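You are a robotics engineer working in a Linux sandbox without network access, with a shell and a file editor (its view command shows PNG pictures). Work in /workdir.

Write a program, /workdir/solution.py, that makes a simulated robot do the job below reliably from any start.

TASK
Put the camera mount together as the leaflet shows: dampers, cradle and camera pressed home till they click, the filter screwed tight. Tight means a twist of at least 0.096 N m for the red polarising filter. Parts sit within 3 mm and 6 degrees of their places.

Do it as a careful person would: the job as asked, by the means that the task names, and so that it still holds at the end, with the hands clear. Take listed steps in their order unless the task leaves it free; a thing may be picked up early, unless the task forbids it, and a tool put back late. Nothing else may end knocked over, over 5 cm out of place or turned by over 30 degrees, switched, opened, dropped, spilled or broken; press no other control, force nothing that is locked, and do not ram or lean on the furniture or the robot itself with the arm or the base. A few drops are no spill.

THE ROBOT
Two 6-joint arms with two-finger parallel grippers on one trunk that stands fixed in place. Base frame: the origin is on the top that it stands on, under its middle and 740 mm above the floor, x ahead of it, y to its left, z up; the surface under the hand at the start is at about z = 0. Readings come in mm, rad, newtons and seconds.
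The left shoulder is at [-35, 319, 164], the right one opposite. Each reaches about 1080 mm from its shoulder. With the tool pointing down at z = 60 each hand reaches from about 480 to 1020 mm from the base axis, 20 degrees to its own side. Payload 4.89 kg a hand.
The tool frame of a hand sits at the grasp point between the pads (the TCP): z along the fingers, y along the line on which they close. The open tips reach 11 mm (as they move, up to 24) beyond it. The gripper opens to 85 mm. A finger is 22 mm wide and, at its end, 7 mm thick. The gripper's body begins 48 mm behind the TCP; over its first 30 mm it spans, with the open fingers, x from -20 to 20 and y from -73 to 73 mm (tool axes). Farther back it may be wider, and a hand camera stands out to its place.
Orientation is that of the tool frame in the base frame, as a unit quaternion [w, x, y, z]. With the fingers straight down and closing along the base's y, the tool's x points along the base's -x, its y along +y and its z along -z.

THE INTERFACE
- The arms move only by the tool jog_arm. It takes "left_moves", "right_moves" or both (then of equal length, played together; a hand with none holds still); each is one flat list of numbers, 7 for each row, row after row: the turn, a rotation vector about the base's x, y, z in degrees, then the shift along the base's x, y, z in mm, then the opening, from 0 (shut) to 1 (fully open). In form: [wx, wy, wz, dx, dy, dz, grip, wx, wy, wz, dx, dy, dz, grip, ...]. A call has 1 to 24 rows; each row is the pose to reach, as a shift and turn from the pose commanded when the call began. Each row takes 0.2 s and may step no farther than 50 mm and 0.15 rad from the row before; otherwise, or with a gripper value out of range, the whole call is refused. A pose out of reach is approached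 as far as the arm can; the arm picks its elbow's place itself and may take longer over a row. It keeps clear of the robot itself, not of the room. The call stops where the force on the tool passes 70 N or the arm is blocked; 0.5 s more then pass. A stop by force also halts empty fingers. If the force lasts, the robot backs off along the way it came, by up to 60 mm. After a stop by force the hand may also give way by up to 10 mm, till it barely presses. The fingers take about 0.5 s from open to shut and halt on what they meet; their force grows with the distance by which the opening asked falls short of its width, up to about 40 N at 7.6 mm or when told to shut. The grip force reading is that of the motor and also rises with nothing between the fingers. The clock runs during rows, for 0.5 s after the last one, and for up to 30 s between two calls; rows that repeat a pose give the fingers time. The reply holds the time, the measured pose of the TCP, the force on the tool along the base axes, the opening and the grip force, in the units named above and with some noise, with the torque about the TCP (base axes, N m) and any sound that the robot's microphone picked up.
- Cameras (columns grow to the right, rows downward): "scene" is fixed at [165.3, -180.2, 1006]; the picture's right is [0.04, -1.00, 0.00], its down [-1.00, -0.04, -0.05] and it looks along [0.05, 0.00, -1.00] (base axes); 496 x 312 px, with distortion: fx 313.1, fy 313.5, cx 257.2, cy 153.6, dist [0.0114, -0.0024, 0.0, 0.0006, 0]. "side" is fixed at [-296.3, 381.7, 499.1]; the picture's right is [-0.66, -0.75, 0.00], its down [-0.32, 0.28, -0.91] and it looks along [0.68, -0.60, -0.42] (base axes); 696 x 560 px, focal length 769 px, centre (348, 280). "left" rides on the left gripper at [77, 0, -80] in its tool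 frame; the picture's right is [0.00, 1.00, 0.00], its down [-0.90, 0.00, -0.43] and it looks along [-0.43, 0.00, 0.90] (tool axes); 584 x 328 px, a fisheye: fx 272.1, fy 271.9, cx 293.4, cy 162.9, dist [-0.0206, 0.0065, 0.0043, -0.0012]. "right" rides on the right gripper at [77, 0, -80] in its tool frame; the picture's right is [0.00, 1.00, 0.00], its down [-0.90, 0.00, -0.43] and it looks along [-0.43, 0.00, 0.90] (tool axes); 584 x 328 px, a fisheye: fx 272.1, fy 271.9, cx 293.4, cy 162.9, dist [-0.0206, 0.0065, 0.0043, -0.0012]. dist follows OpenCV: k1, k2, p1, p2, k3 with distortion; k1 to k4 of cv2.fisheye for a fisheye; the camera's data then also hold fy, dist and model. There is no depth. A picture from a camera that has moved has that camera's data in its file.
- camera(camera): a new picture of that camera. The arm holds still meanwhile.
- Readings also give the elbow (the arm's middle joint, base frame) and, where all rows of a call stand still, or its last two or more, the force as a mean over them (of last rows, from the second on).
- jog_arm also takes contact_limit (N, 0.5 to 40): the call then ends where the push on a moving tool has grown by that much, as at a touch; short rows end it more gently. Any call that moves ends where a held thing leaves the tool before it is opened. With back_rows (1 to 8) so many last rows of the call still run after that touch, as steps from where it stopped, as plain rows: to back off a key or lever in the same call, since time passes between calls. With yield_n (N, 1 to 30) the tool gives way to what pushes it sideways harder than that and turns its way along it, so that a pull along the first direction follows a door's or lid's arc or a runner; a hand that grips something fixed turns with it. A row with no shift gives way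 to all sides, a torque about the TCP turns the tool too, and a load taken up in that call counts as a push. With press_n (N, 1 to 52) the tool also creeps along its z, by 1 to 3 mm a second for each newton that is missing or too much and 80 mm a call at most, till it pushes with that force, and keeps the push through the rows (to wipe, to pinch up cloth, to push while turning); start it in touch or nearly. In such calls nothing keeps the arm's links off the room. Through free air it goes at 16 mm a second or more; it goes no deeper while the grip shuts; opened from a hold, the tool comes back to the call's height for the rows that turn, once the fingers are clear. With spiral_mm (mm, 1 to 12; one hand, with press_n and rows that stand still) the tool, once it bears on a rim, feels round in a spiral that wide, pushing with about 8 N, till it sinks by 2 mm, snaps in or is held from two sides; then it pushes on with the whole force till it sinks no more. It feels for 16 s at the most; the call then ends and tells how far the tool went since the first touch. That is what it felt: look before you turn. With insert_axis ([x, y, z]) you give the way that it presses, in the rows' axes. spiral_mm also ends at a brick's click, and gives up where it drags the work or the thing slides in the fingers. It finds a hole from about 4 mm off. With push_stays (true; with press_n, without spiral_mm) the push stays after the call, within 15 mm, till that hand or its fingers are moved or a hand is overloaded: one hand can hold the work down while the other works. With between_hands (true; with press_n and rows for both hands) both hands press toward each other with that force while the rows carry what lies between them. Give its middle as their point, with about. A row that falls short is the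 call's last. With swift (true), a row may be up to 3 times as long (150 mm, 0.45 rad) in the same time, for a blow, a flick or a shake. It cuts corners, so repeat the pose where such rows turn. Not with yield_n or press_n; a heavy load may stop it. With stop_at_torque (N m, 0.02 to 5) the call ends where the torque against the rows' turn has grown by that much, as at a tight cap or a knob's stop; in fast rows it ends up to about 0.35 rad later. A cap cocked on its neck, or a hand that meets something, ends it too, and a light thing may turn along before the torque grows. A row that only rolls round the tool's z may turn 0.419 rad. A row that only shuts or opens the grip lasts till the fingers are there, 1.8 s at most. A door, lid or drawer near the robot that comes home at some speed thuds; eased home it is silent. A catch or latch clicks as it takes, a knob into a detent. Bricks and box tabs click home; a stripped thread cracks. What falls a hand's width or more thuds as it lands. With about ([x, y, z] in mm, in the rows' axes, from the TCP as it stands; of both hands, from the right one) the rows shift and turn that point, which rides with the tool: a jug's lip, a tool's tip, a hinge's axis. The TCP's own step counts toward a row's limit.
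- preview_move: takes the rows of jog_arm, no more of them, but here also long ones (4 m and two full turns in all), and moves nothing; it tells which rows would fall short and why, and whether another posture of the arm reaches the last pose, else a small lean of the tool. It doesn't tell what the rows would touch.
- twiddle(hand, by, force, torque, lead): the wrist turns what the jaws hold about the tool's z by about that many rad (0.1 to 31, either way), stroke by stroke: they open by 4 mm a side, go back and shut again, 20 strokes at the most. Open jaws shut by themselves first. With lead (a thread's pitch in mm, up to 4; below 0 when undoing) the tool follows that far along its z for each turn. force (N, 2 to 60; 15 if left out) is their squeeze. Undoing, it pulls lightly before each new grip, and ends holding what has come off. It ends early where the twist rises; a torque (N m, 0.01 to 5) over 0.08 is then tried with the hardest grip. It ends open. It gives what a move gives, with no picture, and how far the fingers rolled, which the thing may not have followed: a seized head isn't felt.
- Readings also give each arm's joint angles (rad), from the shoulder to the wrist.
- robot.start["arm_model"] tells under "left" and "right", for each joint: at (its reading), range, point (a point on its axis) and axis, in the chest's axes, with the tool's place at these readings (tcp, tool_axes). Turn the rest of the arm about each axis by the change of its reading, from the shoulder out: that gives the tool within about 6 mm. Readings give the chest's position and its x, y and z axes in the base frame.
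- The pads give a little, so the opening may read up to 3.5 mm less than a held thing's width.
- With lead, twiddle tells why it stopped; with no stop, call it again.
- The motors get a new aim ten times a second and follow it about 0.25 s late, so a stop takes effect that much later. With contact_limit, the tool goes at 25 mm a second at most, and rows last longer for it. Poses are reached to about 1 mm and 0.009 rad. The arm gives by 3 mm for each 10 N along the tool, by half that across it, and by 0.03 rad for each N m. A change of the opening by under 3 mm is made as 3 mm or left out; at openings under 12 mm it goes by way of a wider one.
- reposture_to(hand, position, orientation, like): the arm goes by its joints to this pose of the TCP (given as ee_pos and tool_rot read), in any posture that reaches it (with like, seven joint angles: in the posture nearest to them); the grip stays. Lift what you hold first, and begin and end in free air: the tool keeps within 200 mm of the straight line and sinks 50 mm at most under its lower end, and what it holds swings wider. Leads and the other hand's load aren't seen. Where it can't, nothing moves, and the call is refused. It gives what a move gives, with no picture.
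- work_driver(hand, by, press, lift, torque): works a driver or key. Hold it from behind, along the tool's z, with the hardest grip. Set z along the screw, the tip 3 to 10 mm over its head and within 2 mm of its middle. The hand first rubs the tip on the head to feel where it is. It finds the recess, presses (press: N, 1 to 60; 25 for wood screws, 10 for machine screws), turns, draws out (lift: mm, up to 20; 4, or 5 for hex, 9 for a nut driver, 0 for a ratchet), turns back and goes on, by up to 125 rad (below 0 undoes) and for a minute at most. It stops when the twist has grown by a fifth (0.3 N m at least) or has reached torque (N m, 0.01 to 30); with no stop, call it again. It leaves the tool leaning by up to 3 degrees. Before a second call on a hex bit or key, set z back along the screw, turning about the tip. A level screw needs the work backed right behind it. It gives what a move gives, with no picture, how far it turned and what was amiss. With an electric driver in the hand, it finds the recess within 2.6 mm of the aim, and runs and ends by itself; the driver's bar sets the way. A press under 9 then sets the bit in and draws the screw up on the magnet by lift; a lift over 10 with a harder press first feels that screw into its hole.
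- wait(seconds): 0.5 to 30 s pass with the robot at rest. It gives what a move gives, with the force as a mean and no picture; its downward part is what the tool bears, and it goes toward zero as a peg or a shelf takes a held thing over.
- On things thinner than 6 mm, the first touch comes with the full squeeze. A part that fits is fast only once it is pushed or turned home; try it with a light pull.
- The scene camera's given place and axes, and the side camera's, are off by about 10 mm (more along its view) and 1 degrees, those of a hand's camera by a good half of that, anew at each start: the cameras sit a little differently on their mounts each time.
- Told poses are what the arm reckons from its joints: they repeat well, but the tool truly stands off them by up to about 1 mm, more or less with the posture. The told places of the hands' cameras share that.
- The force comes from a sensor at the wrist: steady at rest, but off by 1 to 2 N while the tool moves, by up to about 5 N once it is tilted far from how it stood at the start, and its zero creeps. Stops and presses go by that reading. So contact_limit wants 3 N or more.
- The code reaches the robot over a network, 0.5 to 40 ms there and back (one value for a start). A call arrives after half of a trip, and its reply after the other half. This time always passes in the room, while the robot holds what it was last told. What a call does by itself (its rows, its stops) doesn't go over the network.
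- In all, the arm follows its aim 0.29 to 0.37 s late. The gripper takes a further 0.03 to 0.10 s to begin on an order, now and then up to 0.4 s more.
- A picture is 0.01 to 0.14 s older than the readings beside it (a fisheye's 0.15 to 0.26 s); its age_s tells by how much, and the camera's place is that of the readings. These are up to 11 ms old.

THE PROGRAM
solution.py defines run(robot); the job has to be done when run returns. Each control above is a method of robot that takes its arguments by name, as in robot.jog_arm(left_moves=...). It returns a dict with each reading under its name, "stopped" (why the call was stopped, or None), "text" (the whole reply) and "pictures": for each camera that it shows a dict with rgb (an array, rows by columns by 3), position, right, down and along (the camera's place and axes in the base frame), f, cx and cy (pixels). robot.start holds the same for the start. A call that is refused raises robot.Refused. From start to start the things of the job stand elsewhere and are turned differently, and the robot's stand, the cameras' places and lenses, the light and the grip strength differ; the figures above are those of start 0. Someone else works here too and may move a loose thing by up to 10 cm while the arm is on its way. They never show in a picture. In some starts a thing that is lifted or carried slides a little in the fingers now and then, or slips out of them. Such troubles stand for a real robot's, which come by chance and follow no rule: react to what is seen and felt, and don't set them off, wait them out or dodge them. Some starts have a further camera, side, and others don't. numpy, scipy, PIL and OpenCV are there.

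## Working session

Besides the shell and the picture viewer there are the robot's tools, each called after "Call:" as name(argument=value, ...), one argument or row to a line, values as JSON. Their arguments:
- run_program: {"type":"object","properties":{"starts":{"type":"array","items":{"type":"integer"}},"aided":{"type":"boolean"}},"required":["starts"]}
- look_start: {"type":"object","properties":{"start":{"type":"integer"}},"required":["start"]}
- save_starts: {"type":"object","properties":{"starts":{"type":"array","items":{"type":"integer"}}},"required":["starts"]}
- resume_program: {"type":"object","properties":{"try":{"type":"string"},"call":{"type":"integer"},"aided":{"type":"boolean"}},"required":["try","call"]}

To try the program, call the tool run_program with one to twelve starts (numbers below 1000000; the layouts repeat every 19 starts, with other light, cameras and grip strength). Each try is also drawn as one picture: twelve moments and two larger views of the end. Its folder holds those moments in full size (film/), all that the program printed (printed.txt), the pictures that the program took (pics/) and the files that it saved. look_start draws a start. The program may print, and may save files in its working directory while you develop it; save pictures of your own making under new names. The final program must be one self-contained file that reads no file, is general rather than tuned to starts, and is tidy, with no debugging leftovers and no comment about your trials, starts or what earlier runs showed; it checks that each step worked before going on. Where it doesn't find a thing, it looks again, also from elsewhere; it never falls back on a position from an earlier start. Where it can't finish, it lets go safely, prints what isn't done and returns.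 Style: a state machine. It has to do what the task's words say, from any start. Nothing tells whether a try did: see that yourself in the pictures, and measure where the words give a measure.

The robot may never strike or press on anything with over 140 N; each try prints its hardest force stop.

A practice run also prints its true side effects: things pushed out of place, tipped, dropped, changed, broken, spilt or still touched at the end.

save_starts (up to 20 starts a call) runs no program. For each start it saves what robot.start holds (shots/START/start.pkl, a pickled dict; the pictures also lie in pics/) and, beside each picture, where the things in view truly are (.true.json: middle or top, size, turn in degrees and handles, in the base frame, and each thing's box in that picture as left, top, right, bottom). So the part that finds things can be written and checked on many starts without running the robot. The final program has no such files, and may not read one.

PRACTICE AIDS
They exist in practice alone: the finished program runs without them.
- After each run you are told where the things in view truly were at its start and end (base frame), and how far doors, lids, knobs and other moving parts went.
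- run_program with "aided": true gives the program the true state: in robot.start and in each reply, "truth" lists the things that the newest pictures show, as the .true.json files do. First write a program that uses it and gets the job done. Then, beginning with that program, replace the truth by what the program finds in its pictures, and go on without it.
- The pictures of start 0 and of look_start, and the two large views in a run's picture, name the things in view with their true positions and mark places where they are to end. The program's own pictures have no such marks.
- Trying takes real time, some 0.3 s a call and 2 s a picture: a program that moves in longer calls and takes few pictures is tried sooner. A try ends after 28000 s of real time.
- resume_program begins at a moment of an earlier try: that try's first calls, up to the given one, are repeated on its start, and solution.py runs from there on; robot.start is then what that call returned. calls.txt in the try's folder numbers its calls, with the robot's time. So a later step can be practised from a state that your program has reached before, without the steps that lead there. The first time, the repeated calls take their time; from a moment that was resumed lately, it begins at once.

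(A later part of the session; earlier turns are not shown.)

```bash
cd /workdir && cat src/60_arm.py
```

```text
# ---------------------------------------------------------------- moving an arm

class Trouble(Exception):
    """A step did not go as it should."""


class Arm:
    def __init__(self, robot, hand):
        self.robot, self.hand, self.reading = robot, hand, robot.start
        self.opening = 85.
        self.camera_error = None
        self.load = None      # the part in the fingers, with its pose in the tool's frame

    def read(self, name):
        return self.reading[f'{self.hand}_{name}']

    @property
    def pose(self):
        return Pose(self.read('ee_pos'), Rotation.from_quat(np.roll(self.read('tool_rot'), -1)).as_matrix())

    @property
    def gap(self):
        return self.read('finger_gap')

    @property
    def joints(self):
        return np.array(self.read('joint angles'))[[0, 1, 3, 4, 5, 6]]

    @property
    def side(self):
        return self.pose.yaw

    def look(self):
        picture = self.robot.camera(camera=self.hand)['pictures'][self.hand]
        error = np.zeros(6) if self.camera_error is None else self.camera_error
        return View(picture, self.pose, self.gap, error)

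    # -- planning

    def balls(self, q, gap, load=None):
        tool, arm = forward(self.hand, q)
        hand = hand_balls(gap)
        if load:
            points = load.points()
            hand = np.vstack([hand, np.c_[points, np.full(len(points), 4.)]])
        return np.vstack([np.c_[tool(hand[:, :3]), hand[:, 3]], arm])

    def clearance(self, room, q, gap, load=None):
        """How clear of the room the arm is at these joint angles; negative where it is not."""
        if q is None:
            return -np.inf
        balls = self.balls(q, gap, load)
        return room.clearance(balls) if (balls[:, 2] - balls[:, 3]).min() > -4.5 else -np.inf

    def clearance_at(self, room, poses, gap, load=None, any_roll=False):
        least = np.inf
        for pose in poses:
            least = min(least, self.clearance(room, inverse(self.hand, pose, any_roll), gap, load))
            if least < 0:
                break
        return least

    def raised(self, pose, height):
        """Joint angles for the pose lifted to that height, drawn in toward the shoulder if need be."""
        inward = heading(bearing(SHOULDER * MIRROR[self.hand] - pose.p))
        rise = max(0, height - pose.p[2])
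        options = (inverse(self.hand, pose + rise * (UP + share * inward)) for share in (0, .3, .6, 1))
        return next((q for q in options if q is not None), None)

    def route(self, room, goal):
        """Joint angles to pass through, as low as may be, on a clear way to the goal; None if there is none."""
        start, end = self.joints, inverse(self.hand, goal)
        if self.clearance(room, end, self.gap, self.load) < 0:
            return None
        least = min(0, max(self.clearance(room, start, self.gap, self.load), -8) - .5)
        ready, heights = inverse(self.hand, READY[self.hand]), (self.pose.p[2], goal.p[2])
        for base, by_way, rise in itertools.product((max(heights), min(heights)), ([], [ready]), (0, 20, 45, 80, 130, 200)):
            stops = [start, self.raised(self.pose, base + rise), *by_way, self.raised(goal, base + rise), end]
            stops = [q for q in stops if q is not None]
            if all(self.clearance(room, q, self.gap, self.load) >= least for q in between(stops, .02)):
                return stops[1:]
        return None

    def moves(self, poses):
        """The rows, as a keyword argument, that take the tool through these poses."""
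        now, spin, rows = self.pose, np.zeros(3), []
        for pose in poses:
            short = Rotation.from_matrix(pose.R @ now.R.T).as_rotvec(degrees=True)
            long = short * (1 - 360 / max(norm(short), 1e-6))
            spin = short if norm(short - spin) <= norm(long - spin) else long
            rows += [*spin, *(pose.p - now.p), self.opening / 85]
        return {f'{self.hand}_moves': [float(x) for x in rows]}

    def accepts(self, stops, then):
        """Asks the robot whether it can go through these joint angles and on through these poses."""
        path = list(between([self.joints, *stops], .02))
        poses = [forward(self.hand, path[k])[0] for k in np.linspace(0, len(path) - 1, 20).astype(int)]
        return 'fall short' not in self.robot.preview_move(**self.moves(poses + then))['text']

    # -- moving

    def play(self, poses, **options):
        """One call that takes the tool through these poses."""
        gap = self.gap
        self.reading = self.robot.jog_arm(**self.moves(poses), **options)
        if self.load and self.gap < max(gap / 2, 4):
            kind, self.load = self.load.kind, None
            raise Trouble(f'the {kind} slipped out of the fingers')
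        if self.reading['stopped'] and not options:
            raise Trouble(self.reading['stopped'])
        return bool(self.reading['stopped'])

    def follow(self, stops):
        """Goes through these joint angles."""
        poses = [forward(self.hand, q)[0] for q in between([self.joints, *stops], .004)]
        longest, rows = (20 if self.load else 40), [self.pose]
        for pose in poses:
            if norm(pose.p - rows[-1].p) > longest or angle_between(pose, rows[-1]) > .12 or pose is poses[-1]:
                rows.append(pose)
        for k in range(1, len(rows), 20):
            self.play(rows[k:k + 20])

    def line(self, goal, step=15., **options):
        """Goes straight to the goal and rests there.  Tells whether a touch ended the move."""
        start = self.pose
        spin = Rotation.from_matrix(goal.R @ start.R.T).as_rotvec()
        count = int(max(min(norm(goal.p - start.p) / step, 21), norm(spin) / .14)) + 1
        poses = [Pose(start.p + share * (goal.p - start.p), Rotation.from_rotvec(share * spin).as_matrix() @ start.R)
                 for share in np.arange(1, count + 1) / count]
        return self.play((poses + [goal] * 2)[:24], **options)

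    def settle(self, goal, tolerance=1.):
        for _ in range(4):
            self.line(goal)
            if norm(self.pose.p - goal.p) < tolerance:
                break
        if norm(self.pose.p - goal.p) > 3 or angle_between(self.pose, goal) > .05:
            raise Trouble('the arm fell short of its aim')

    def travel(self, room, goal, *then):
        """Goes to the goal if there is a clear way and the poses to follow are in reach.  Tells whether it did."""
        stops = self.route(room, goal)
        if stops is None or not self.accepts(stops, list(then)):
            return False
        self.follow(stops)
        self.settle(goal)
        return True

    def grip(self, opening):
        if opening != self.opening:
            self.opening = opening
            self.play([self.pose] * 4)

    def rise(self, by):
        """Goes up, and toward the shoulder where the reach ends."""
        q = self.raised(self.pose, self.pose.p[2] + by)
        self.line(self.pose + by * UP if q is None else forward(self.hand, q)[0])


def between(stops, step):
    """Joint angles along straight legs through the stops; the light wrist joints count for less."""
    for a, b in zip(stops, stops[1:]):
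        yield from np.linspace(a, b, int(norm((b - a) * [1, 1, 1, .5, .5, .2]) / step) + 2)[1:]


def angle_between(a, b):
    return np.arccos(np.clip((np.sum(a.R * b.R) - 1) / 2, -1, 1))


READY = {'left': Pose([300, -120, 300], hand_axes(180)), 'right': Pose([380, -300, 320], hand_axes(180))}
LEFT_ASIDE = Pose([380, 220, 340], hand_axes(180))
RIGHT_UPRIGHT = np.array([0, 0, .45, 0, np.pi / 2, 0])
RIGHT_PARKED = RIGHT_UPRIGHT + [np.pi / 2, 0, 0, 0, 0, 0]
```

```bash
cd /workdir && sed -n 1,330p src/70_job.py
```

```text
# ---------------------------------------------------------------- ways to take a part

# The tool's pose, the width between the fingers and their opening, the tilt with which to set the part
# down, and what the grasp is good for: to mount the part, to stand it up, or only to move it.
Grasp = namedtuple('Grasp', 'pose width opening tilt purpose')


def ways_to_take(part, tight):
    """Groups of grasps, the most useful group first.  Tight ones need less room."""
    kind = KINDS[part.kind]
    play = 10 if tight else kind.opening - kind.widths[0]
    for across in (0, -6, 6) if tight else [0]:
        yield from (ways_lying if part.lying else ways_standing)(part, kind, play, across)


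def ways_standing(part, kind, play, across):
    for (crosswise, width), lean in itertools.product(enumerate(kind.widths), (0, 10, 20, 30)):
        point = [0, 0, kind.tips + 11 * np.sin(np.radians(lean))]
        purpose = 'move' if lean or crosswise or across or part.pose.slant > 1 else 'mount'
        yield [Grasp(part.pose @ pinch(point, yaw + 90 * crosswise, tilt, width, 0, across),
                     width, min(85, width + play), tilt, purpose) for yaw in kind.alike for tilt in {lean, -lean}]


def ways_lying(part, kind, play, across):
    """The hand leans toward the part's top, so that leaning the other way stands the part up."""
    downward = bearing(-part.pose.R[2])
    quarters = 0 if kind.alike is ROUND else round(downward / 90)
    frame = part.pose.turned(downward if kind.alike is ROUND else 90 * quarters)
    width, point = kind.widths[quarters % 2], [0, 0, SOLIDS[part.kind][0][3] / 2]
    slant = np.degrees(np.arctan2(-frame.R[2, 0], frame.R[2, 2]))

    def grasp(way, tilt, then, purpose, roll=0):
        beyond = min(7, (7.9 - 12 * abs(np.sin(np.radians(tilt)))) / np.cos(np.radians(tilt))) - abs(roll) / 3
        pose = frame.turned(roll) @ pinch(point, 90 - 90 * way, tilt - way * slant, width, beyond, across - 1)
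        return Grasp(pose, width, min(85, width + play), then, purpose)

    for tilt in (20, 15, 10):
        yield [grasp(1, tilt, max(tilt - slant, min(-45, tilt - 63)), 'stand')]
    for lean in (0, 10, 20):
        yield [grasp(way, tilt, tilt, 'move') for way in (1, -1) for tilt in {lean, -lean}]
    if part.kind == 'damper' and play <= 10:
        yield [grasp(way, 0, 0, 'move', roll) for way in (1, -1) for roll in (-13, 13)]


# ---------------------------------------------------------------- the job

# Hand poses (TCP, camera side, tilt) from which the table and the leaflet are surveyed.
SURVEY = [((295, -170, 328), 180, -20), ((333, -92, 322), 110, 0), ((290, -182, 317), 20, -20),
          ((334, -217, 315), 250, -5), ((296, -170, 205), 180, 28), ((375, -157, 175), 140, 0),
          ((300, -330, 220), 110, -5)]
CLOSER_LOOKS = [(x, y) for y in (-120, -280, 30, -430) for x in (280, 420, 140)]
SPOTS = [(x, y) for x in range(170, 411, 20) for y in range(-310, -29, 20) if apart((x, -y), SHOULDER) > 215]
SNUG, TIGHT = .1, .18     # N m
MOST_TROUBLES, MOST_ATTEMPTS, MOST_STROKES = 14, 30, 24     # for any one step


class Thread:
    """How far the filter is screwed on, and how it is held for that: its place in the hand, the hand's axes."""

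    def __init__(self, centre, axes):
        self.centre, self.axes = centre, axes
        self.push, self.turned, self.strokes, self.snug = KINDS['filter'].push, 0., 0, False


class Job:
    """A state machine: each state is a method that returns the next one."""

    def __init__(self, robot):
        self.robot = robot
        self.left, self.right = Arm(robot, 'left'), Arm(robot, 'right')
        self.arm = self.left
        self.leaflet, self.furniture = None, list(ROBOT_STAND)
        self.mount, self.loose = Part('plate'), []
        self.felt = []            # obstacles that were felt but not seen
        self.cramped = []         # places at which the hand could not work on the mount
        self.suspects = set()     # kinds of parts that may have fallen
        self.part = self.grasp = self.seat = self.thread = None
        self.troubles = self.attempts = 0
        self.chance = np.random.default_rng(0)

    def run(self):
        state = self.prepare
        while state:
            try:
                state = state()
            except (Trouble, self.robot.Refused) as trouble:
                print('Trouble:', trouble)
                self.troubles += 1
                state = self.recover if self.troubles < MOST_TROUBLES else self.give_up

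    # -- what is known

    @property
    def steps_left(self):
        return STEPS[len(self.mount.riders):]

    def parts(self, without=None):
        return [part for part in [self.mount, *self.loose] if part.pose and part is not without]

    def fixtures(self, arm):
        """The furniture and the other arm."""
        idle = self.right if arm is self.left else self.left
        q = RIGHT_PARKED if idle is self.right else inverse('left', LEFT_ASIDE)
        x, y, z = SHOULDER * MIRROR[idle.hand]
        balls = [Obstacle(Pose(ball[:3]), (0, 0, 0), 0, ball[3] + 20) for ball in idle.balls(q, 85)]
        return [*self.furniture, *self.felt, *balls, box(x, x, y, y, z + 10, 90)]

    def room(self, without=None, arm=None):
        """What an arm has to keep clear of."""
        return Room(self.leaflet, self.fixtures(arm or self.arm), self.parts(without))

    def missing(self):
        """How many loose parts of each kind are still to be found."""
        return Counter(kind for kind, _ in self.steps_left) - Counter(part.kind for part in self.loose)

    def on_mount(self):
        """The loose parts that lie on the mount or right beside it."""
        return [part for part in self.loose
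                if np.all(abs(self.mount.pose.inverse()(part.surface())[:, :2]) < (66, 43), axis=1).any()]

    def find_mount(self, views, fallen=False):
        return next((find.pose for find in search(views, self.leaflet, self.mount, fallen=fallen)), None)

    def find_loose(self, views, kind, fallen=False, again=None):
        """The parts of that kind in the views besides the known ones; one of those may be sought again."""
        known = [member for part in self.parts(again) for member in part.members() if member.kind == kind]
        finds = search([view.without(known) for view in views], self.leaflet, Part(kind), self.mount.pose, fallen)
        robot = Room(None, ROBOT_STAND + [box(x, x, y, y, z, 70) for x, y, z in SHOULDER * list(MIRROR.values())])
        return [find for find in finds if all(apart(find.middle, other.middle) > 13 for other in known)
                and robot.clearance(np.r_[find.middle, -10][None]) > 0]

    def find_again(self, views, part, fallen=False):
        """The pose in which the views show that part, not far from where it was; None if they do not."""
        if part is self.mount:
            return self.find_mount(views, fallen)
        finds = sorted(self.find_loose(views, part.kind, fallen, part), key=lambda f: apart(f.middle, part.middle) // 30)
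        return next((find.pose for find in finds if apart(find.middle, part.middle) < 130), None)

    def take_stock(self, views, fallen=False):
        """Adds the parts that the views show to those that are known."""
        self.mount.pose = self.mount.pose or self.find_mount(views, fallen)
        for kind, count in self.missing().items():
            self.loose += self.find_loose(views, kind, fallen)[:count]

    # -- looking

    def view_of(self, target, side, nearest=165):
        """A picture of the target from a clear viewpoint, as near and as close to that side as may be."""
        room = self.room()
        options = sorted(itertools.product((0, 50, 120, 200), (0, -15, 15, -30, 30), range(-180, 180, 30)),
                         key=lambda o: o[0] / 50 + abs(o[1] + 3) / 15 + abs(o[2]) / 100)
        for farther, tilt, swing in options:
            if self.arm.travel(room, aimed(target, side + swing, tilt, nearest + farther)):
                return self.arm.look()
        return None

    def spot(self, part, view):
        """Like find_again, but quicker where the part is as it was."""
        found = fit([view], part.outlines(), part.pose)
        if found.score > .42 and (part is self.mount or part is not self.part):
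            return found.pose
        return self.find_again([view], part)

    def glance_round(self, view):
        """Notes where the loose parts close by are, in case one has been moved."""
        for part in self.loose:
            if part is not self.part and view.shows(part.middle) and norm(part.middle - view.pose.p) < 300:
                pose = self.spot(part, view)
                if pose and apart(pose.p, part.pose.p) > 10:
                    part.pose = pose

    def locate(self, part, side):
        """Looks at a part from close by, follows it if it has been moved, and notes its pose."""
        misses = 0
        for _ in range(6):
            aim = part.middle
            view = self.view_of(aim, side + 70 * misses, (175 if part is self.mount else 165) + 40 * misses)
            pose = view and self.spot(part, view)
            if pose:
                part.pose = pose
                self.glance_round(view)
                if apart(part.middle, aim) < 20:
                    return view
            misses += pose is None
            if misses == 3:
                break
        raise Trouble(f'the {part.kind} is not to be seen where it was')

    def examine(self, part, side):
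        """Finds a part's pose; one that may have fallen is looked at from all sides."""
        self.part = part
        self.arm.grip(85)
        swings = (-90, 180, 90, 0) if part.kind in self.suspects else ()
        views = [view for swing in swings if (view := self.view_of(part.middle, side + swing, 185))]
        if views and (pose := self.find_again(views, part, fallen=True)):
            part.pose = pose
        else:
            self.locate(part, side)

    # -- planning

    def above(self, part, grasp):
        """The pose from which the fingers go down round the part."""
        points = np.vstack([p.points() for p in [part, *self.parts()] if apart(p.middle, part.middle) < 120])
        top = points[norm((points - part.middle)[:, :2], axis=1) < 55, 2].max()
        way = UP - grasp.pose.R[:, 1] * grasp.pose.R[2, 1]
        return grasp.pose + (top + 12 - grasp.pose([0, 0, 23])[2]) * way / way[2]

    def grasps(self, arm, part, least=0):
        """The grasps with at least that clearance from the other parts, the most suitable first."""
        room, bare_room = self.room(part, arm), Room(self.leaflet, self.fixtures(arm))

        def merit(grasp):
            clear = arm.clearance_at(room, [grasp.pose], grasp.opening)
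            if clear < least or arm.clearance_at(bare_room, [grasp.pose], grasp.opening) < 0:
                return -np.inf
            if arm.clearance_at(room, [self.above(part, grasp)], grasp.opening) < 0:
                return -np.inf
            roll = inverse(arm.hand, grasp.pose)[5]
            return (min(clear, 12) + 3 * min(clear, 0) - abs(roll - arm.joints[5]) - .5 * roll ** 2
                    - 30 * abs(grasp.pose.R[2, 1]) + self.chance.normal(0, self.troubles))

        groups = [group for group in ways_to_take(part, least < 0) if arm is self.left or group[0].purpose != 'stand']
        for group in groups if least > -5 else [sum(groups, [])]:
            rated = sorted(((merit(grasp), grasp) for grasp in group), key=lambda pair: -pair[0])
            for grasp in [grasp for value, grasp in rated if value > -np.inf][:8]:
                yield grasp if arm is self.left else grasp._replace(purpose='move')

    def roomy(self, plate):
        """Whether the left hand can work all round a mount that stands there."""
        room = self.room(arm=self.left, without=self.mount)
        poses = [Pose(plate([0, 0, 100]), hand_axes(side)) for side in range(0, 360, 30)]
        poses += [Pose(plate([*pin, z]), hand_axes(plate.yaw + bearing(pin) + 180)) for pin in PINS for z in (70, 130)]
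        return (plate.slant < 2 and all(apart(plate.p, place) > 40 for place in self.cramped)
                and self.left.clearance_at(room, poses, 55, any_roll=True) > 3)

    def handy(self, part):
        """Whether the left hand can go on with a part that lies so."""
        if part.kind == 'plate':
            return self.roomy(part.pose)
        grasp = next(self.grasps(self.left, part), None)
        return grasp is not None and grasp.purpose != 'move'

    def places_to_put(self):
        """Tool poses that put the load down at a free spot, the nearest spots first; and how it will then lie."""
        arm, load, room = self.arm, self.arm.load, self.room()
        corners = np.vstack([hand_balls(self.grasp.width)[:4, :3], load.middle])
        here, body = arm.pose(load.middle), np.vstack([load.surface(), load.pose.p])
        spots = sorted(SPOTS, key=lambda spot: apart(spot, here))
        for space, spot, swing in itertools.product((28, 16), spots, (0, 30, -30, 60, -60, 90, -90, 135, -135, 180)):
            axes = hand_axes(arm.side + swing, self.grasp.tilt)
            lowest = min((body @ axes.T)[:, 2].min(), (corners @ axes.T)[:, 2].min() - 7)
            put = Pose(np.r_[spot - (axes @ load.middle)[:2], -lowest], axes)
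            after = Part(load.kind, put @ load.pose)
            if not after.lying:
                after.pose = Pose([*after.pose.p[:2], 0], turn('z', after.pose.yaw))
            points = after.points()
            if room.clearance(np.c_[points, np.full(len(points), space)]) < 0:
                continue
            if arm.clearance_at(room, [put, put + 30 * UP], min(85, self.grasp.width + 20)) > 3 and self.handy(after):
                yield put, after.pose

    def sweep(self, room, tool):
        """How far, up to half a turn, the hand can roll clockwise from that pose."""
        for angle in range(0, 181, 15):
            if self.arm.clearance_at(room, [Pose(tool.p, turn('z', -angle) @ tool.R)], KINDS['filter'].opening) < 0:
                return angle - 15
        return 180

    def seats(self):
        """The poses on the mount that the load can be brought to, the best first."""
        name, offset = self.steps_left[0]
        kind, room, beside, rated = KINDS[name], self.room(), self.room(without=self.mount), []
        for yaw in kind.alike:
            seat = Pose([*offset, kind.seat], turn('z', yaw))
            tool = self.mount.pose @ seat @ self.arm.load.pose.inverse()
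            if self.arm.clearance_at(room, [self.viewpoint(tool)], self.arm.gap, self.arm.load) < 0:
                continue
            if self.arm.clearance_at(beside, [tool, tool + 40 * UP], kind.opening) < 0:
                continue
            merit = -abs(inverse('left', tool)[5] - self.arm.joints[5])
            if name == 'damper':
                merit += 20 * heading(tool.yaw) @ heading(bearing(self.mount.pose.p - tool.p))
            elif name == 'filter':
                merit += self.sweep(beside, tool)
            rated.append((merit, yaw, seat))
        return [seat for _, _, seat in sorted(rated, reverse=True)]

    def viewpoint(self, seated):
        """The pose from which the load and its seat are both in the picture."""
        kind = KINDS[self.arm.load.kind]
        return seated + ((kind.lead + 10) * UP - kind.step_back * heading(seated.yaw))

    # -- actions that several states share

    def use(self, arm):
        """Gets the other arm out of the way, and this one ready."""
        if arm is self.arm:
            return
        if not self.arm.travel(self.room(), LEFT_ASIDE if self.arm is self.left else READY['right']):
            raise Trouble(f'the {self.arm.hand} arm finds no way back')
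        self.arm = arm
        if arm is self.left:
            self.right.follow([RIGHT_UPRIGHT, RIGHT_PARKED])
        else:
            self.right.follow([RIGHT_UPRIGHT, inverse('right', READY['right'])])
            if arm.camera_error is None:
                self.overview()

    def overview(self):
        """Pictures of the whole table.  The first ones that an arm takes also calibrate its camera."""
        arm, room, views = self.arm, self.room(), []
        arm.grip(85)
        arm.travel(room, READY[arm.hand])
        for position, side, tilt in SURVEY:
            shift = (60, -80, 0) if arm is self.right else np.zeros(3)
            if arm.travel(room, Pose(position, hand_axes(side + 25 * self.troubles * (not self.leaflet), tilt)) + shift):
                views.append(arm.look())
        if len(views) < 4:
            raise Trouble('too few viewpoints are in reach')
        if arm.camera_error is None:
            error, points = calibrate(views)
            leaflet = self.leaflet or Leaflet(points)
            if len(points) < 60 or not leaflet.found:
                raise Trouble('the pictures show too little to calibrate the camera')
            arm.camera_error = error
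            if not self.leaflet:
                self.leaflet = leaflet
                tray = find_tray(views, leaflet)
                self.furniture += [box(*tray, 26, 3)] if tray else []
```

```bash
cd /workdir && sed -n 330,700p src/70_job.py
```

```text
                self.furniture += [box(*tray, 26, 3)] if tray else []
                self.furniture.append(box(180, 700, (tray[2] if tray else 110) + 125, 700, 130, 10))
        return views

    def let_go(self, opening, rise):
        self.arm.load = None
        self.arm.grip(opening)
        self.arm.rise(rise)

    def free_hand(self):
        arm = self.arm
        if arm.load:
            arm.rise(max(0, 100 - arm.pose.p[2]))
            self.set_down()
        else:
            self.let_go(max(arm.opening, min(85, arm.gap + 12)), max(30, 130 - arm.pose.p[2]))

    def lower_load(self):
        """Rests the load on whatever is under it."""
        if self.arm.load:
            self.arm.line(Pose([*self.arm.pose.p[:2], 15], self.arm.pose.R), 4, contact_limit=4)
            self.arm.load = None

    def close_on(self, name, width):
        self.arm.grip(0)
        if not -6 < self.arm.gap - width < 2.5:
            raise Trouble(f'the fingers did not close on the {name} as they should')

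    def track_mount(self, view, *covers):
        """Refines the mount's pose from a picture in which it should be where it was."""
        outlines = self.mount.outlines(*(self.mount.pose.inverse()(cover) for cover in covers))
        found = fit([view], outlines, self.mount.pose, (3, 3, 0, 0, 0, .05), reaches=(3, 2, 1, 1))
        if found.score < .3:
            raise Trouble('the mount is not where it was')
        self.mount.pose = found.pose

    def load_sits_well(self, view):
        """Measures how the load sits in the fingers, and tells whether it can be mounted so."""
        arm, before = self.arm, self.arm.load.pose
        found = fit([view], arm.load.outlines(), arm.pose @ before, (.7, 1.5, 4, 0, .03, .01), arm.pose.R)
        now = arm.pose.inverse() @ found.pose
        if found.score > .35:
            arm.load.pose = Pose(now.p, before.R)
        return found.score > .35 and abs(now.p[2] - before.p[2]) < 3 and found.pose.slant < 3

    # -- states

    def prepare(self):
        self.left.line(Pose([*self.left.pose.p[:2], LEFT_ASIDE.p[2]], LEFT_ASIDE.R), 40)
        self.left.line(LEFT_ASIDE, 40)
        self.right.follow([RIGHT_UPRIGHT + [max(self.right.joints[0], -.3), 0, 0, 0, 0, 0], RIGHT_PARKED])
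        return self.survey

    def survey(self):
        """Finds all the parts afresh.  The mount may be half hidden under one that fell."""
        self.use(self.left)
        views, before = self.overview(), self.mount.pose
        self.mount.pose, self.loose, self.felt = self.find_mount(views), [], []
        if self.mount.pose is None and before:
            found = fit(views, self.mount.outlines(), before)
            self.mount.pose = found.pose if found.score > .25 else None
        self.take_stock(views)
        if self.troubles:
            self.suspects |= set(self.missing())
            self.take_stock(views, fallen=True)
        return self.seek

    def seek(self):
        """Goes over the table from nearer by for what is still missing, and looks closely at the mount."""
        self.use(self.left)
        for x, y in CLOSER_LOOKS:
            if self.mount.pose and not self.missing():
                break
            view = self.view_of(np.array([x, y, 0.]), 150 + 50 * self.troubles, 270)
            if view:
                self.take_stock([view])
        if self.mount.pose is None:
            raise Trouble('the plate is nowhere to be seen')
        if 'plate' in self.suspects or not self.on_mount():
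            self.examine(self.mount, self.arm.side)
            self.suspects.discard('plate')
        return self.inspect if self.thread else self.choose

    def choose(self):
        """Picks the part to take next: the mount if it stands badly, what lies on it, or the leaflet's next."""
        if not self.steps_left:
            return self.finish
        kind, in_the_way = self.steps_left[0][0], self.on_mount()
        movable = kind != 'filter' and (self.mount.pose.slant > 2 or not in_the_way)
        wanted = in_the_way or [part for part in self.loose if part.kind == kind]
        if not wanted:
            raise Trouble(f'the {kind} is nowhere to be seen')

        def effort(part):
            grasp = next(self.grasps(self.left, part), None)
            rank = ('mount', 'stand', 'move').index(grasp.purpose) if grasp else 3
            return rank, apart(part.middle, self.mount.middle)

        self.part = self.mount if movable and not self.roomy(self.mount.pose) else min(wanted, key=effort)
        return self.approach

    def approach(self):
        """Brings a hand over the part: the left one if it can, and with as much room as there is."""
        part, watcher = self.part, None
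        self.attempts += 1
        if self.attempts > MOST_ATTEMPTS:
            return self.give_up
        for arm, least in ((self.left, 0), (self.left, -2.5), (self.right, 0), (self.left, -10), (self.right, -10)):
            best = next(self.grasps(arm, part, least), None)
            if watcher is None or best and arm is not watcher:
                self.use(watcher := arm)
                self.examine(part, best.pose.yaw if best else arm.side)
            for self.grasp in itertools.islice(self.grasps(arm, part, least), 30):
                arm.grip(self.grasp.opening)
                if arm.travel(self.room(), self.above(part, self.grasp), self.grasp.pose):
                    return self.take
        raise Trouble(f'neither hand can get at the {part.kind}')

    def take(self):
        arm, part, grasp = self.arm, self.part, self.grasp
        arm.line(grasp.pose, 4, contact_limit=5)
        view = arm.look()
        found = fit([view], part.outlines(), part.pose)
        if arm.pose.p[2] > grasp.pose.p[2] + 2.5 or found.score < .25 or apart(found.pose.p, part.pose.p) > 5:
            raise Trouble(f'the {part.kind} is not between the fingers')
        self.glance_round(view)
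        self.close_on(part.kind, grasp.width)
        held = Pose(arm.pose.p, grasp.pose.R).inverse() @ Pose(found.pose.p, part.pose.R)
        held.p[1] = 0
        arm.load = Part(part.kind, held, part.riders)
        self.loose = [p for p in self.loose if p is not part]
        part.pose = None
        arm.rise(15)
        return self.align if grasp.purpose == 'mount' and part.kind == self.steps_left[0][0] else self.set_down

    def set_down(self):
        arm, part = self.arm, self.part
        for put, pose in itertools.islice(self.places_to_put(), 80):
            if arm.travel(self.room(), put + 18 * UP, put + -6 * UP):
                break
        else:
            raise Trouble(f'there is no free spot for the {part.kind}')
        arm.line(put + -6 * UP, 1.5, contact_limit=3.5)
        if arm.pose.p[2] > put.p[2] + 11:
            x, y, _ = pose.p
            self.felt.append(box(x, x, y, y, 0, 45))
            raise Trouble(f'something is in the way under the {part.kind}')
        part.pose = pose
        if part is not self.mount:
            self.loose.append(part)
        self.suspects.discard(part.kind)
        self.let_go(min(85, self.grasp.width + 20), 15 + part.points()[:, 2].max())
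        return self.seek

    def align(self):
        """Brings the load over its seat, with both measured in one picture."""
        arm, kind = self.arm, KINDS[self.arm.load.kind]
        for self.seat in self.seats():
            seated = self.mount.pose @ self.seat @ arm.load.pose.inverse()
            if arm.travel(self.room(), self.viewpoint(seated), seated + 20 * UP, seated + -12 * UP):
                break
        else:
            self.cramped.append(self.mount.pose.p)
            raise Trouble(f'there is no clear way to the seat of the {arm.load.kind}')
        view = arm.look()
        if not self.load_sits_well(view):
            return self.put_back
        self.track_mount(view, arm.pose(arm.load.surface()))
        seated = self.mount.pose @ self.seat @ arm.load.pose.inverse()
        arm.line(seated + (kind.lead + 10) * UP)
        arm.settle(seated + (kind.lead + 3) * UP, .25)
        return self.engage if arm.load.kind == 'filter' else self.press

    def press(self):
        arm, name = self.arm, self.arm.load.kind
        kind = KINDS[name]
        arm.line(arm.pose + -(kind.lead + 5 + .42 * kind.push) * UP, 1, contact_limit=kind.push)
        if not clicked(arm.reading):
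            return self.put_back
        self.mount.riders.append(Part(name, self.seat))
        self.let_go(kind.opening, kind.size[2] - kind.tips + 12)
        return self.inspect

    def put_back(self):
        """Lifts a load that will not go home off the mount, to take it anew from the table."""
        self.arm.rise(25)
        return self.set_down

    def inspect(self):
        """Checks that the part mounted last sits in its place, and where the mount now stands."""
        self.arm.grip(85)
        for swing in (0, 90, 90):
            view = self.locate(self.mount, self.arm.side + swing)
            rider = self.mount.members()[-1]
            found = fit([view], rider.outlines(), rider.pose)
            if found.score > .35 and apart(found.pose.p, rider.pose.p) < 3:
                if self.thread:
                    return self.regrip
                self.troubles, self.attempts, self.suspects = 0, 0, set()
                return self.choose
        self.thread = None
        raise Trouble(f'the {self.mount.riders.pop().kind} is not in its place')

    def engage(self):
        """Sets the filter on the lens."""
        arm, kind = self.arm, KINDS['filter']
        if not arm.line(arm.pose + -(kind.lead + 9) * UP, 1, contact_limit=4):
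            raise Trouble('the filter does not meet the lens')
        self.mount.riders.append(Part('filter', self.seat + UP))
        self.thread, arm.load = Thread(arm.load.pose.p, arm.pose.R), None
        return self.screw

    def screw(self):
        """One stroke on the filter: a quick one until it is snug, then a slow one that tightens it."""
        arm, thread, before = self.arm, self.thread, self.arm.pose
        angle = self.sweep(self.room(without=self.mount), before)
        angle, step, torque = (min(angle, 46), 2, TIGHT) if thread.snug else (angle, 8, SNUG)
        poses = [Pose(before.p, turn('z', -a) @ before.R) for a in np.r_[step:angle:step, angle]]
        stopped = arm.play(poses, press_n=thread.push, stop_at_torque=torque, about=(before.R @ thread.centre).tolist())
        stopped = stopped and 'torque' in arm.reading['stopped']
        thread.turned += np.degrees(angle_between(before, arm.pose))
        thread.strokes += 1
        if stopped and thread.snug:
            self.mount.riders[-1].pose, self.thread = self.seat, None
            self.let_go(KINDS['filter'].opening, 30)
            return self.inspect
        if thread.strokes > MOST_STROKES:
            return self.give_up
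        if thread.snug or stopped:
            thread.push = min(thread.push + 2, 16)
        thread.snug = stopped
        return self.regrip

    def regrip(self):
        """Takes a new hold on the filter."""
        arm, kind, thread = self.arm, KINDS['filter'], self.thread

        def tool():
            return Pose(self.mount.members()[-1].pose.p - thread.axes @ thread.centre, thread.axes)

        arm.grip(kind.opening)
        if norm(arm.pose.p - tool().p) < 10:
            arm.follow([inverse(arm.hand, tool())])
        elif not arm.travel(self.room(), tool() + 30 * UP, tool()):
            raise Trouble('there is no clear way to the filter')
        arm.settle(tool())
        self.track_mount(arm.look())
        arm.settle(tool(), .4)
        self.close_on('filter', kind.widths[0])
        return self.screw

    def recover(self):
        """Gets the hand empty and clear, and starts anew from a survey."""
        self.free_hand()
        if self.part:
            self.suspects.add(self.part.kind)
        return self.survey

    def finish(self):
        self.arm.travel(self.room(), READY['left'])
        print('The camera mount is put together.')

    def give_up(self):
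        for attempt in (self.free_hand, self.lower_load, self.free_hand):
            with contextlib.suppress(Trouble, self.robot.Refused):
                attempt()
        undone = [f'mounting a {kind}' for kind, _ in self.steps_left] + ['tightening the filter'] * bool(self.thread)
        print('Not done:', ', '.join(undone) or 'the last check')


def clicked(reading):
    return any(line.startswith('heard') and ('snap' in line or 'click' in line) for line in reading['text'].split('\n'))


def run(robot):
    Job(robot).run()
```

```bash
cd /workdir && cat src/30_view.py src/35_calib.py src/40_fit.py src/45_find.py
```

```text
# ---------------------------------------------------------------- pictures

class View:
    """A hand camera's picture, with the camera's place corrected by its error on the mount."""

    def __init__(self, picture, tool, gap, error):
        self.rgb, self.tool, self.gap = picture['rgb'], tool, gap
        u, _, vt = np.linalg.svd(np.c_[picture['right'], picture['down'], picture['along']])
        self.told = Pose(picture['position'], u @ vt)
        self.dist = picture['dist']
        self.focal = np.array([picture['f'], picture['fy']])
        self.centre = np.array([picture['cx'], picture['cy']])
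        self.correct(error)
        self.split_colours()
        self.mask_fingers()

    def correct(self, error):
        self.pose = self.told @ Pose(error[:3], Rotation.from_rotvec(error[3:]).as_matrix())

    def split_colours(self):
        """Channels in which the parts stand out, scaled so that the grey table is white."""
        height, width = self.rgb.shape[:2]
        middle = self.rgb[:height * 3 // 5, width // 4:-width // 4].reshape(-1, 3).astype(np.float32)
        grey = middle[(np.ptp(middle, axis=1) < .3 * middle.max(1)) & (middle.max(1) > 50)]
        table = np.median(grey if len(grey) else middle + 1, axis=0)
        r, g, b = cv2.split(cv2.GaussianBlur(self.rgb / table, (0, 0), .6))
        light = (r + g + b) / 3
        warm = (r - b) / (r + b + .3)
        yellow = (g - b) / np.maximum(r - b, .05)
        self.mask = {'blue': warm < -.3,
                     'orange': (warm > .28) & (yellow > .13) & (yellow < .65),
                     'red': (warm > .28) & (yellow <= .13),
                     'dark': np.maximum(np.maximum(r, g), b) < .4}
        self.channel = {'blue': 1.3 * b - 1.8 * r, 'orange': 1.2 * r - 1.5 * b, 'red': 1.3 * r - 1.6 * g,
                        'dark': -1.3 * np.maximum(r, g), 'light': 4 * np.log(light + .1)}

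    def mask_fingers(self):
        half, tip = self.gap / 2, finger_reach(self.gap)
        pad = [(11, half + y, tip - z) for y, z in ((0, 0), (7, 0), (13, 6), (14, 38), (0, 38))]
        links = [(14, half - 1, tip - 33), (14, half + 28, tip - 35), (20, 16, -75), (20, 75, -75)]
        self.hidden = np.zeros(self.rgb.shape[:2], np.uint8)
        for piece, side in itertools.product((pad, links), (-1, 1)):
            self.hide(self.tool(np.vstack([np.array(piece) * [face, side, 1] for face in (-1, 1)])))

    def hide(self, points):
        """Leaves the convex body with these corners out of the picture."""
        body = cv2.fillConvexPoly(0 * self.hidden, cv2.convexHull(self.pixels(points).round().astype(np.int32)), 1)
        self.hidden = self.hidden | cv2.dilate(body, np.ones((5, 5), np.uint8))

    def without(self, parts):
        view = copy.copy(self)
        for part in parts:
            view.hide(part.surface())
        return view

    def bend(self, angle):
        return angle * np.polyval([*self.dist[::-1], 1.], angle * angle)

    def pixels(self, points):
        v = (np.asarray(points, float) - self.pose.p) @ self.pose.R
        r = np.hypot(v[..., 0], v[..., 1]) + 1e-9
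        angle = np.minimum(np.arctan2(r, v[..., 2]), 1.5)
        return v[..., :2] * (self.bend(angle) / r)[..., None] * self.focal + self.centre

    def rays(self, pixels):
        d = (pixels - self.centre) / self.focal
        r = norm(d, axis=-1) + 1e-9
        angle = r
        for _ in range(5):
            angle = angle + r - self.bend(angle)
        return np.concatenate([d * (np.sin(angle) / r)[..., None], np.cos(angle)[..., None]], -1) @ self.pose.R.T

    def cast(self, points, height):
        """Where the rays through these points meet the level plane at that height."""
        v = points - self.pose.p
        return self.pose.p + v * ((height - self.pose.p[2]) / v[..., 2:])

    def sample(self, image, points):
        """The image's values where a 2-d array of points appears; NaN outside the picture."""
        if not points.size:
            return points[..., 0]
        uv = self.pixels(points).astype(np.float32)
        values = cv2.remap(image.astype(np.float32), uv[..., 0], uv[..., 1], cv2.INTER_LINEAR, borderValue=np.nan)
        return np.where(norm(uv - self.centre, axis=-1) < 285, values, np.nan)

    def shows(self, point):
        """Whether the point and what lies close around it are in the picture and clear of the fingers."""
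        return bool(np.all(self.sample(self.hidden, (point + rings([(15, 0)]))[None]) == 0))


def match_features(views):
    """Points that two views both show: (view, view, pixels in one, pixels in the other)."""
    sift, features = cv2.SIFT_create(contrastThreshold=.02, enable_precise_upscale=True), []
    for view in views:
        usable = cv2.circle(np.zeros_like(view.hidden), tuple(view.centre.astype(int).tolist()), 265, 1, -1)
        usable[cv2.dilate(view.hidden, np.ones((35, 35), np.uint8)) > 0] = 0
        points, descriptors = sift.detectAndCompute(cv2.cvtColor(view.rgb, cv2.COLOR_RGB2GRAY), usable)
        small = [k for k, point in enumerate(points) if point.size < 9]
        if len(small) > 2:
            features.append((view, np.array([points[k].pt for k in small]), descriptors[small]))
    matches = []
    for (a, at_a, look_a), (b, at_b, look_b) in itertools.combinations(features, 2):
        pairs = [m for m, n in cv2.BFMatcher().knnMatch(look_a, look_b, k=2) if m.distance < .75 * n.distance]
        matches.append((a, b, at_a[[m.queryIdx for m in pairs]], at_b[[m.trainIdx for m in pairs]]))
    return matches


def triangulate(matches):
    """For each match: by how many pixels its rays miss each other, where they meet, and whether that is sound."""
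    results = []
    for a, b, at_a, at_b in matches:
        ray_a, ray_b, base = a.rays(at_a), b.rays(at_b), b.pose.p - a.pose.p
        across = np.cross(ray_a, ray_b)
        sine = norm(across, axis=1) + 1e-9
        far_a, far_b = ((np.cross(base, ray) * across).sum(1) / sine ** 2 for ray in (ray_b, ray_a))
        results.append((a.focal[0] * (across @ base) / sine / np.hypot(far_a, far_b), a.pose.p + ray_a * far_a[:, None],
                        (sine > .08) & (np.minimum(far_a, far_b) > 60) & (np.maximum(far_a, far_b) < 900)))
    return [np.concatenate(column) for column in zip(*results)]


def calibrate(views):
    """Finds the camera's error on its mount.  Returns it with the points in space that bear it out."""
    matches = match_features(views)

    def rays_with(error):
        for view in views:
            view.correct(error)
        return triangulate(matches)

    error = np.zeros(6)
    for gate, softness in ((15, 3), (4, 1), (2, .5)):
        miss, _, sound = rays_with(error)
        used = sound & (abs(miss) < gate)
        error = least_squares(lambda e: np.r_[rays_with(e)[0][used], e[:3] / 20, e[3:] / .04], error,
                              loss='soft_l1', f_scale=softness, x_scale=[1, 1, 1, .003, .003, .003]).x
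    miss, points, sound = rays_with(error)
    for view in views:
        view.mask_fingers()
    return error, points[sound & (abs(miss) < 1)]


class Leaflet:
    """The leaning board behind the parts, fitted to the points seen on it."""
    HEIGHT = 280

    def __init__(self, points):
        points = points[(points[:, 2] > 15) & (points[:, 2] < self.HEIGHT)]
        self.points = points[:0]
        for a, b, c in np.random.default_rng(0).choice(points, (1500, 3)) if len(points) else ():
            normal = np.cross(b - a, c - a)
            if abs(normal[0]) > .6 * norm(normal):
                near = abs((points - a) @ normal) < 3 * norm(normal)
                if near.sum() > len(self.points):
                    self.points = points[near]
        self.found = len(self.points) >= 25
        if self.found:
            self.middle = self.points.mean(0)
            normal = np.linalg.svd(self.points - self.middle)[2][2]
            self.normal = -normal * np.sign(normal[0])
            self.right_end = np.percentile(self.points[:, 1], 2) - 60

    def distance(self, points):
        return np.maximum((points - self.middle) @ self.normal,
                          np.maximum(points[..., 2] - self.HEIGHT, self.right_end - points[..., 1]))


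# ---------------------------------------------------------------- fitting a part's outline to pictures

def silhouette(view, outline, pose, height, spacing):
    """Points of the part (in its own frame) that form its outline in a view, and their outward directions."""
    hulls, points, normals, owners = [], [], [], []
    for k, piece in enumerate([*outline.pieces, *outline.covers]):
        flat = view.cast(pose(piece), height)[:, :2]
        order = cv2.convexHull(flat.astype(np.float32), returnPoints=False)[:, 0]
        order = np.r_[order, order[0]]
        sides = np.diff(flat[order], axis=0)
        lengths = norm(sides, axis=1) + 1e-9
        outward = sides[:, ::-1] * [1, -1] / lengths[:, None]
        hulls.append((flat[order[:-1]], outward))
        ends = np.r_[0, np.cumsum(lengths)]
        along = np.linspace(0, ends[-1], max(6, int(ends[-1] / spacing)), endpoint=False)
        points.append(np.stack([np.interp(along, ends, piece[order, i]) for i in range(3)], 1))
        normals.append(outward[np.searchsorted(ends, along, 'right') - 1])
        owners.append(np.full(len(along), k))
    points, normals, owners = np.vstack(points), np.vstack(normals), np.concatenate(owners)
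    flat = view.cast(pose(points), height)[:, :2]
    shown = owners < len(outline.pieces)
    for k, (corners, outward) in enumerate(hulls):
        shown &= (owners == k) | ((flat @ outward.T - (corners * outward).sum(1)).max(1) > 0)
    return points[shown], np.c_[normals, np.zeros(len(normals))][shown]


Edges = namedtuple('Edges', 'view height pixel points normals found weight')


def find_edges(view, outline, pose, reach):
    """Seeks the outline's edge in the picture, up to reach mm (and 2 pixels at least) to either side."""
    middle = pose(np.vstack(outline.pieces).mean(0))
    pixel = norm(middle - view.pose.p) / view.focal[0]
    points, normals = silhouette(view, outline, pose, middle[2], 2.5 * pixel)
    flat = view.cast(pose(points), middle[2])
    count = int(2 * max(2, reach / pixel)) + 2
    offsets = np.arange(-count, count + 1) * pixel / 2
    across = flat[:, None] + normals[:, None] * offsets[:, None]
    profile = view.sample(view.channel[outline.channel], across)
    slope = -2 * gaussian_filter1d(np.nan_to_num(profile), 1.2, order=1, mode='nearest')
    slope = slope * outline.sign if outline.sign else np.maximum(slope, -.8 * slope)
    best = 1 + np.argmax((slope * (1 - .5 * (offsets / offsets[-1]) ** 2))[:, 1:-1], axis=1)
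    before, peak, after = (slope[np.arange(len(best)), best + k] for k in (-1, 0, 1))
    shift = np.clip((before - after) / np.minimum(2 * (before - 2 * peak + after), -1e-6), -.5, .5)
    found = flat + normals * (offsets[best] + shift * pixel / 2)[:, None]
    weight = np.clip(peak / .06 - .4, 0, 1)
    weight[np.isnan(profile).any(1)] = np.nan
    weight[view.sample(view.hidden, found[:, None])[:, 0] > 0] = np.nan
    seen = ~np.isnan(weight)
    return Edges(view, middle[2], pixel, points[seen], normals[seen], found[seen], weight[seen]), len(points)


def misfit(edges, pose):
    """How far, in pixels, each edge that was found lies from the outline of the part in that pose."""
    return np.concatenate([((e.found - e.view.cast(pose(e.points), e.height)) * e.normals).sum(1) / e.pixel
                           for e in edges])


Fit = namedtuple('Fit', 'pose score shown evidence')
ON_TABLE = (20, 20, 0, 0, 0, .5)
ANYHOW = (20, 20, 15, .4, .4, .4)


def fit(views, outlines, start, slack=ON_TABLE, axes=np.eye(3), reaches=(4, 2, 1, 1)):
    """Moves the part from start until its outlines lie on the pictures' edges.

    slack tells how far it may well be off: in mm along the axes, then in rad about them.  The score is
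    the share of the visible outline that is borne out, shown is the share of it that is visible, and
    evidence weighs fits against each other.
    """
    free = np.diag(np.array(slack, float))[np.array(slack) > 0]

    def moved(amounts):
        step = amounts @ free
        return Pose(start.p + axes @ step[:3], Rotation.from_rotvec(axes @ step[3:]).as_matrix() @ start.R)

    amounts = np.zeros(len(free))
    for reach in reaches:
        edges, counts = zip(*(find_edges(v, o, moved(amounts), reach) for v in views for o in outlines))
        weight = np.concatenate([e.weight for e in edges])
        if weight.sum() < 8:
            return Fit(start, 0., 0., -np.inf)
        miss = misfit(edges, moved(amounts))
        slopes = np.stack([(miss - misfit(edges, moved(amounts + d))) / 1e-3 for d in np.eye(len(free)) * 1e-3], 1)
        step = np.zeros(len(free))
        for scale in (reach * 2, reach, reach * .6, reach * .6):
            trust = weight / (1 + ((miss - slopes @ step) / scale) ** 2) ** 2
            weighted = slopes.T * trust
            step = np.linalg.solve(weighted @ slopes + np.eye(len(free)), weighted @ miss - amounts)
        amounts = amounts + step
    support = weight * np.exp(-(misfit(edges, moved(amounts)) / 1.2) ** 2)
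    return Fit(moved(amounts), support.mean(), len(weight) / sum(counts), (support - .3).sum())


# ---------------------------------------------------------------- searching the table

CELL = 1.5
WORK_AREA = (-30., 600., -580., 210.)

# What gives a part away from above: the map it shows in, at which height, its marks there, and the
# headings to try.  A find has to reach the score when its outline is fitted.
Clue = namedtuple('Clue', 'map height marks headings score')
CLUES = {
    'plate': Clue('detail', PLATE_TOP, [block(42, 6, 1, [0])] + [rings([(3.5, 0)], *pin) for pin in PINS]
                  + [block(90, 1, .1, [0], y=y) for y in (-35.5, 35.5)]
                  + [block(1, 50, .1, [0], x=x) for x in (-58.5, 58.5)], range(0, 180, 4), .45),
    'damper': Clue('blue', 10, [rings([(9, 0)])], [0], .5),
    'cradle': Clue('orange', 3, [block(100, 58, 6, [0])], range(0, 180, 6), .45),
    'camera': Clue('dark', 38, [rings([(16, 0)])], [0], .45),
    'filter': Clue('red', 8, [rings([(2.5, 0)], *15 * heading(a)[:2]) for a in range(0, 360, 10)], [0], .42),
}


def top_view(views, leaflet, name, height):
    """One of the views' maps laid on the level plane at that height, averaged over the views."""
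    x, y = np.meshgrid(np.arange(*WORK_AREA[:2], CELL), np.arange(*WORK_AREA[2:], CELL))
    plane = np.dstack([x, y, height + 0 * x])
    total, count = np.zeros(x.shape, np.float32), np.zeros(x.shape, np.float32)
    for view in views:
        if name == 'detail':
            light = np.nan_to_num(view.sample(cv2.GaussianBlur(view.channel['light'], (0, 0), .6), plane))
            layer = np.minimum(cv2.morphologyEx(light, cv2.MORPH_BLACKHAT, np.ones((7, 7), np.uint8)), 1)
        else:
            layer = np.nan_to_num(view.sample(view.mask[name], plane))
        weight = (view.sample(view.hidden, plane) == 0) / norm(plane - view.pose.p, axis=2) ** 2 * 1e5
        total += layer * weight
        count += weight
    return np.where(leaflet.distance(plane) > 3, total / (count + 1e-3), 0), plane


def likely_places(views, leaflet, clue, height):
    """How well, and where, a part's marks match at that height; the best place first."""
    image, plane = top_view(views, leaflet, clue.map, height)
    half = int((max(norm(mark, axis=1).max() for mark in clue.marks) + 5) / CELL)
    padded = cv2.copyMakeBorder(image, half, half, half, half, cv2.BORDER_REFLECT_101)
    matches = []
    for yaw in clue.headings:
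        pattern = np.zeros((2 * half + 1,) * 2, np.float32)
        for mark in clue.marks:
            corners = ((mark @ turn('z', yaw).T)[:, :2] / CELL + half) * 16
            cv2.fillConvexPoly(pattern, cv2.convexHull(corners.astype(np.int32)), 1, shift=4)
        pattern -= pattern.mean()
        matches.append(cv2.matchTemplate(padded, pattern / np.sqrt((pattern ** 2).sum()), cv2.TM_CCORR))
    variance = cv2.blur(image ** 2, pattern.shape) - cv2.blur(image, pattern.shape) ** 2
    best, which = np.max(matches, 0) / np.sqrt((variance + .005) * pattern.size), np.argmax(matches, 0)
    peaks = np.argwhere((best == cv2.dilate(best, np.ones((15, 15), np.uint8))) & (best > .2))
    peaks = sorted(map(tuple, peaks), key=lambda at: -best[at])[:8]
    return [(best[at], Pose(plane[at], turn('z', clue.headings[which[at]]))) for at in peaks]


def bare(view, pose):
    """Whether the middle of a supposed plate is bare metal."""
    middle = pose(rings([(r, PLATE_TOP) for r in (8, 16, 24)]))[None]
    return np.nan_to_num(view.sample(view.mask['red'] | view.mask['orange'] | view.mask['dark'], middle)).mean() < .3


def level_guesses(views, leaflet, part, clue, plate):
    """For each likely place, the poses in which the part may stand or lie there on the table or the plate."""
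    for _, marks in likely_places(views, leaflet, clue, clue.height + KINDS['cradle'].seat * part.cradled):
        on_plate = bool(plate) and np.all(abs(plate.inverse()(marks.p)[:2]) < (57, 34))
        place = Pose([*marks.p[:2], PLATE_TOP * on_plate], marks.R)
        yaws = (0, 180) if part.riders else range(0, 180, 15) if part.kind == 'camera' else [0]
        lying = range(0, 360, 45) if part.kind == 'damper' else []
        yield [place.turned(yaw) for yaw in yaws] + [place.turned(yaw) @ LYING for yaw in lying]


def fallen_guesses(views, leaflet, part, clue):
    """For each likely place, at any height, poses of the part at all sorts of slants."""
    matches = sorted((m for height in range(8, 90, 10) for m in likely_places(views, leaflet, clue, height)),
                     key=lambda match: -match[0])
    places = [place for k, (_, place) in enumerate(matches) if all(apart(place.p, p.p) > 15 for _, p in matches[:k])]
    yaws = (0, 180) if len(clue.headings) > 1 else range(0, 360, 30)
    spins = [0] if KINDS[part.kind].alike is ROUND else (0, 90)
    from_marks = Pose([0, 0, -clue.height - KINDS['cradle'].seat * part.cradled])
    for place in places[:4]:
        yield [(place.turned(yaw + spin) @ Pose([0, 0, 0], turn('y', slant))).turned(-spin) @ from_marks
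               for yaw, spin, slant in itertools.product(yaws, spins, (12, 40, 65, 90))]


def search(views, leaflet, part, plate=None, fallen=False):
    """All parts like that one that the views show, the clearest first.  A fallen one may lie anyhow."""
    kind = 'cradle' if part.cradled else part.kind
    clue, outlines, finds = CLUES[kind], part.outlines(), []
    guesses = [(starts, ON_TABLE, 1) for starts in level_guesses(views, leaflet, part, clue, plate)]
    if fallen:
        guesses += [(starts, ANYHOW, .9) for starts in fallen_guesses(views, leaflet, part, clue)]
    for starts, slack, trust in guesses:
        place = starts[0].p
        nearest = sorted(views, key=lambda v: norm(v.pose.p - place) + 1e3 * (not v.shows(place)))[:3 + fallen]
        rough = sorted((fit(nearest, outlines, start, slack, reaches=(5, 3)) for start in starts),
                       key=lambda f: -f.evidence)
        best = max((fit(nearest, outlines, f.pose, slack) for f in rough[:3]), key=lambda f: f.evidence)
        if best.score * trust > clue.score and best.shown > .4 and (kind != 'plate' or bare(nearest[0], best.pose)):
            finds.append((best.score * trust, Part(part.kind, best.pose)))
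    finds = [find for _, find in sorted(finds, key=lambda f: -f[0]) if find.surface()[:, 2].min() > -4]
    return [f for k, f in enumerate(finds) if all(apart(f.middle, g.middle) > 13 for g in finds[:k])]


def find_tray(views, leaflet):
    """The extent (x from, x to, y from, y to) of the red scrap tray, or None."""
    image, plane = top_view(views, leaflet, 'red', 15)
    count, patches, stats, _ = cv2.connectedComponentsWithStats(np.uint8(image > .4))
    for k in range(1, count):
        if stats[k, cv2.CC_STAT_AREA] * CELL ** 2 > 4000:
            x, y, _ = plane[patches == k].T
            return x.min(), x.max(), y.min(), y.max()
    return None
```

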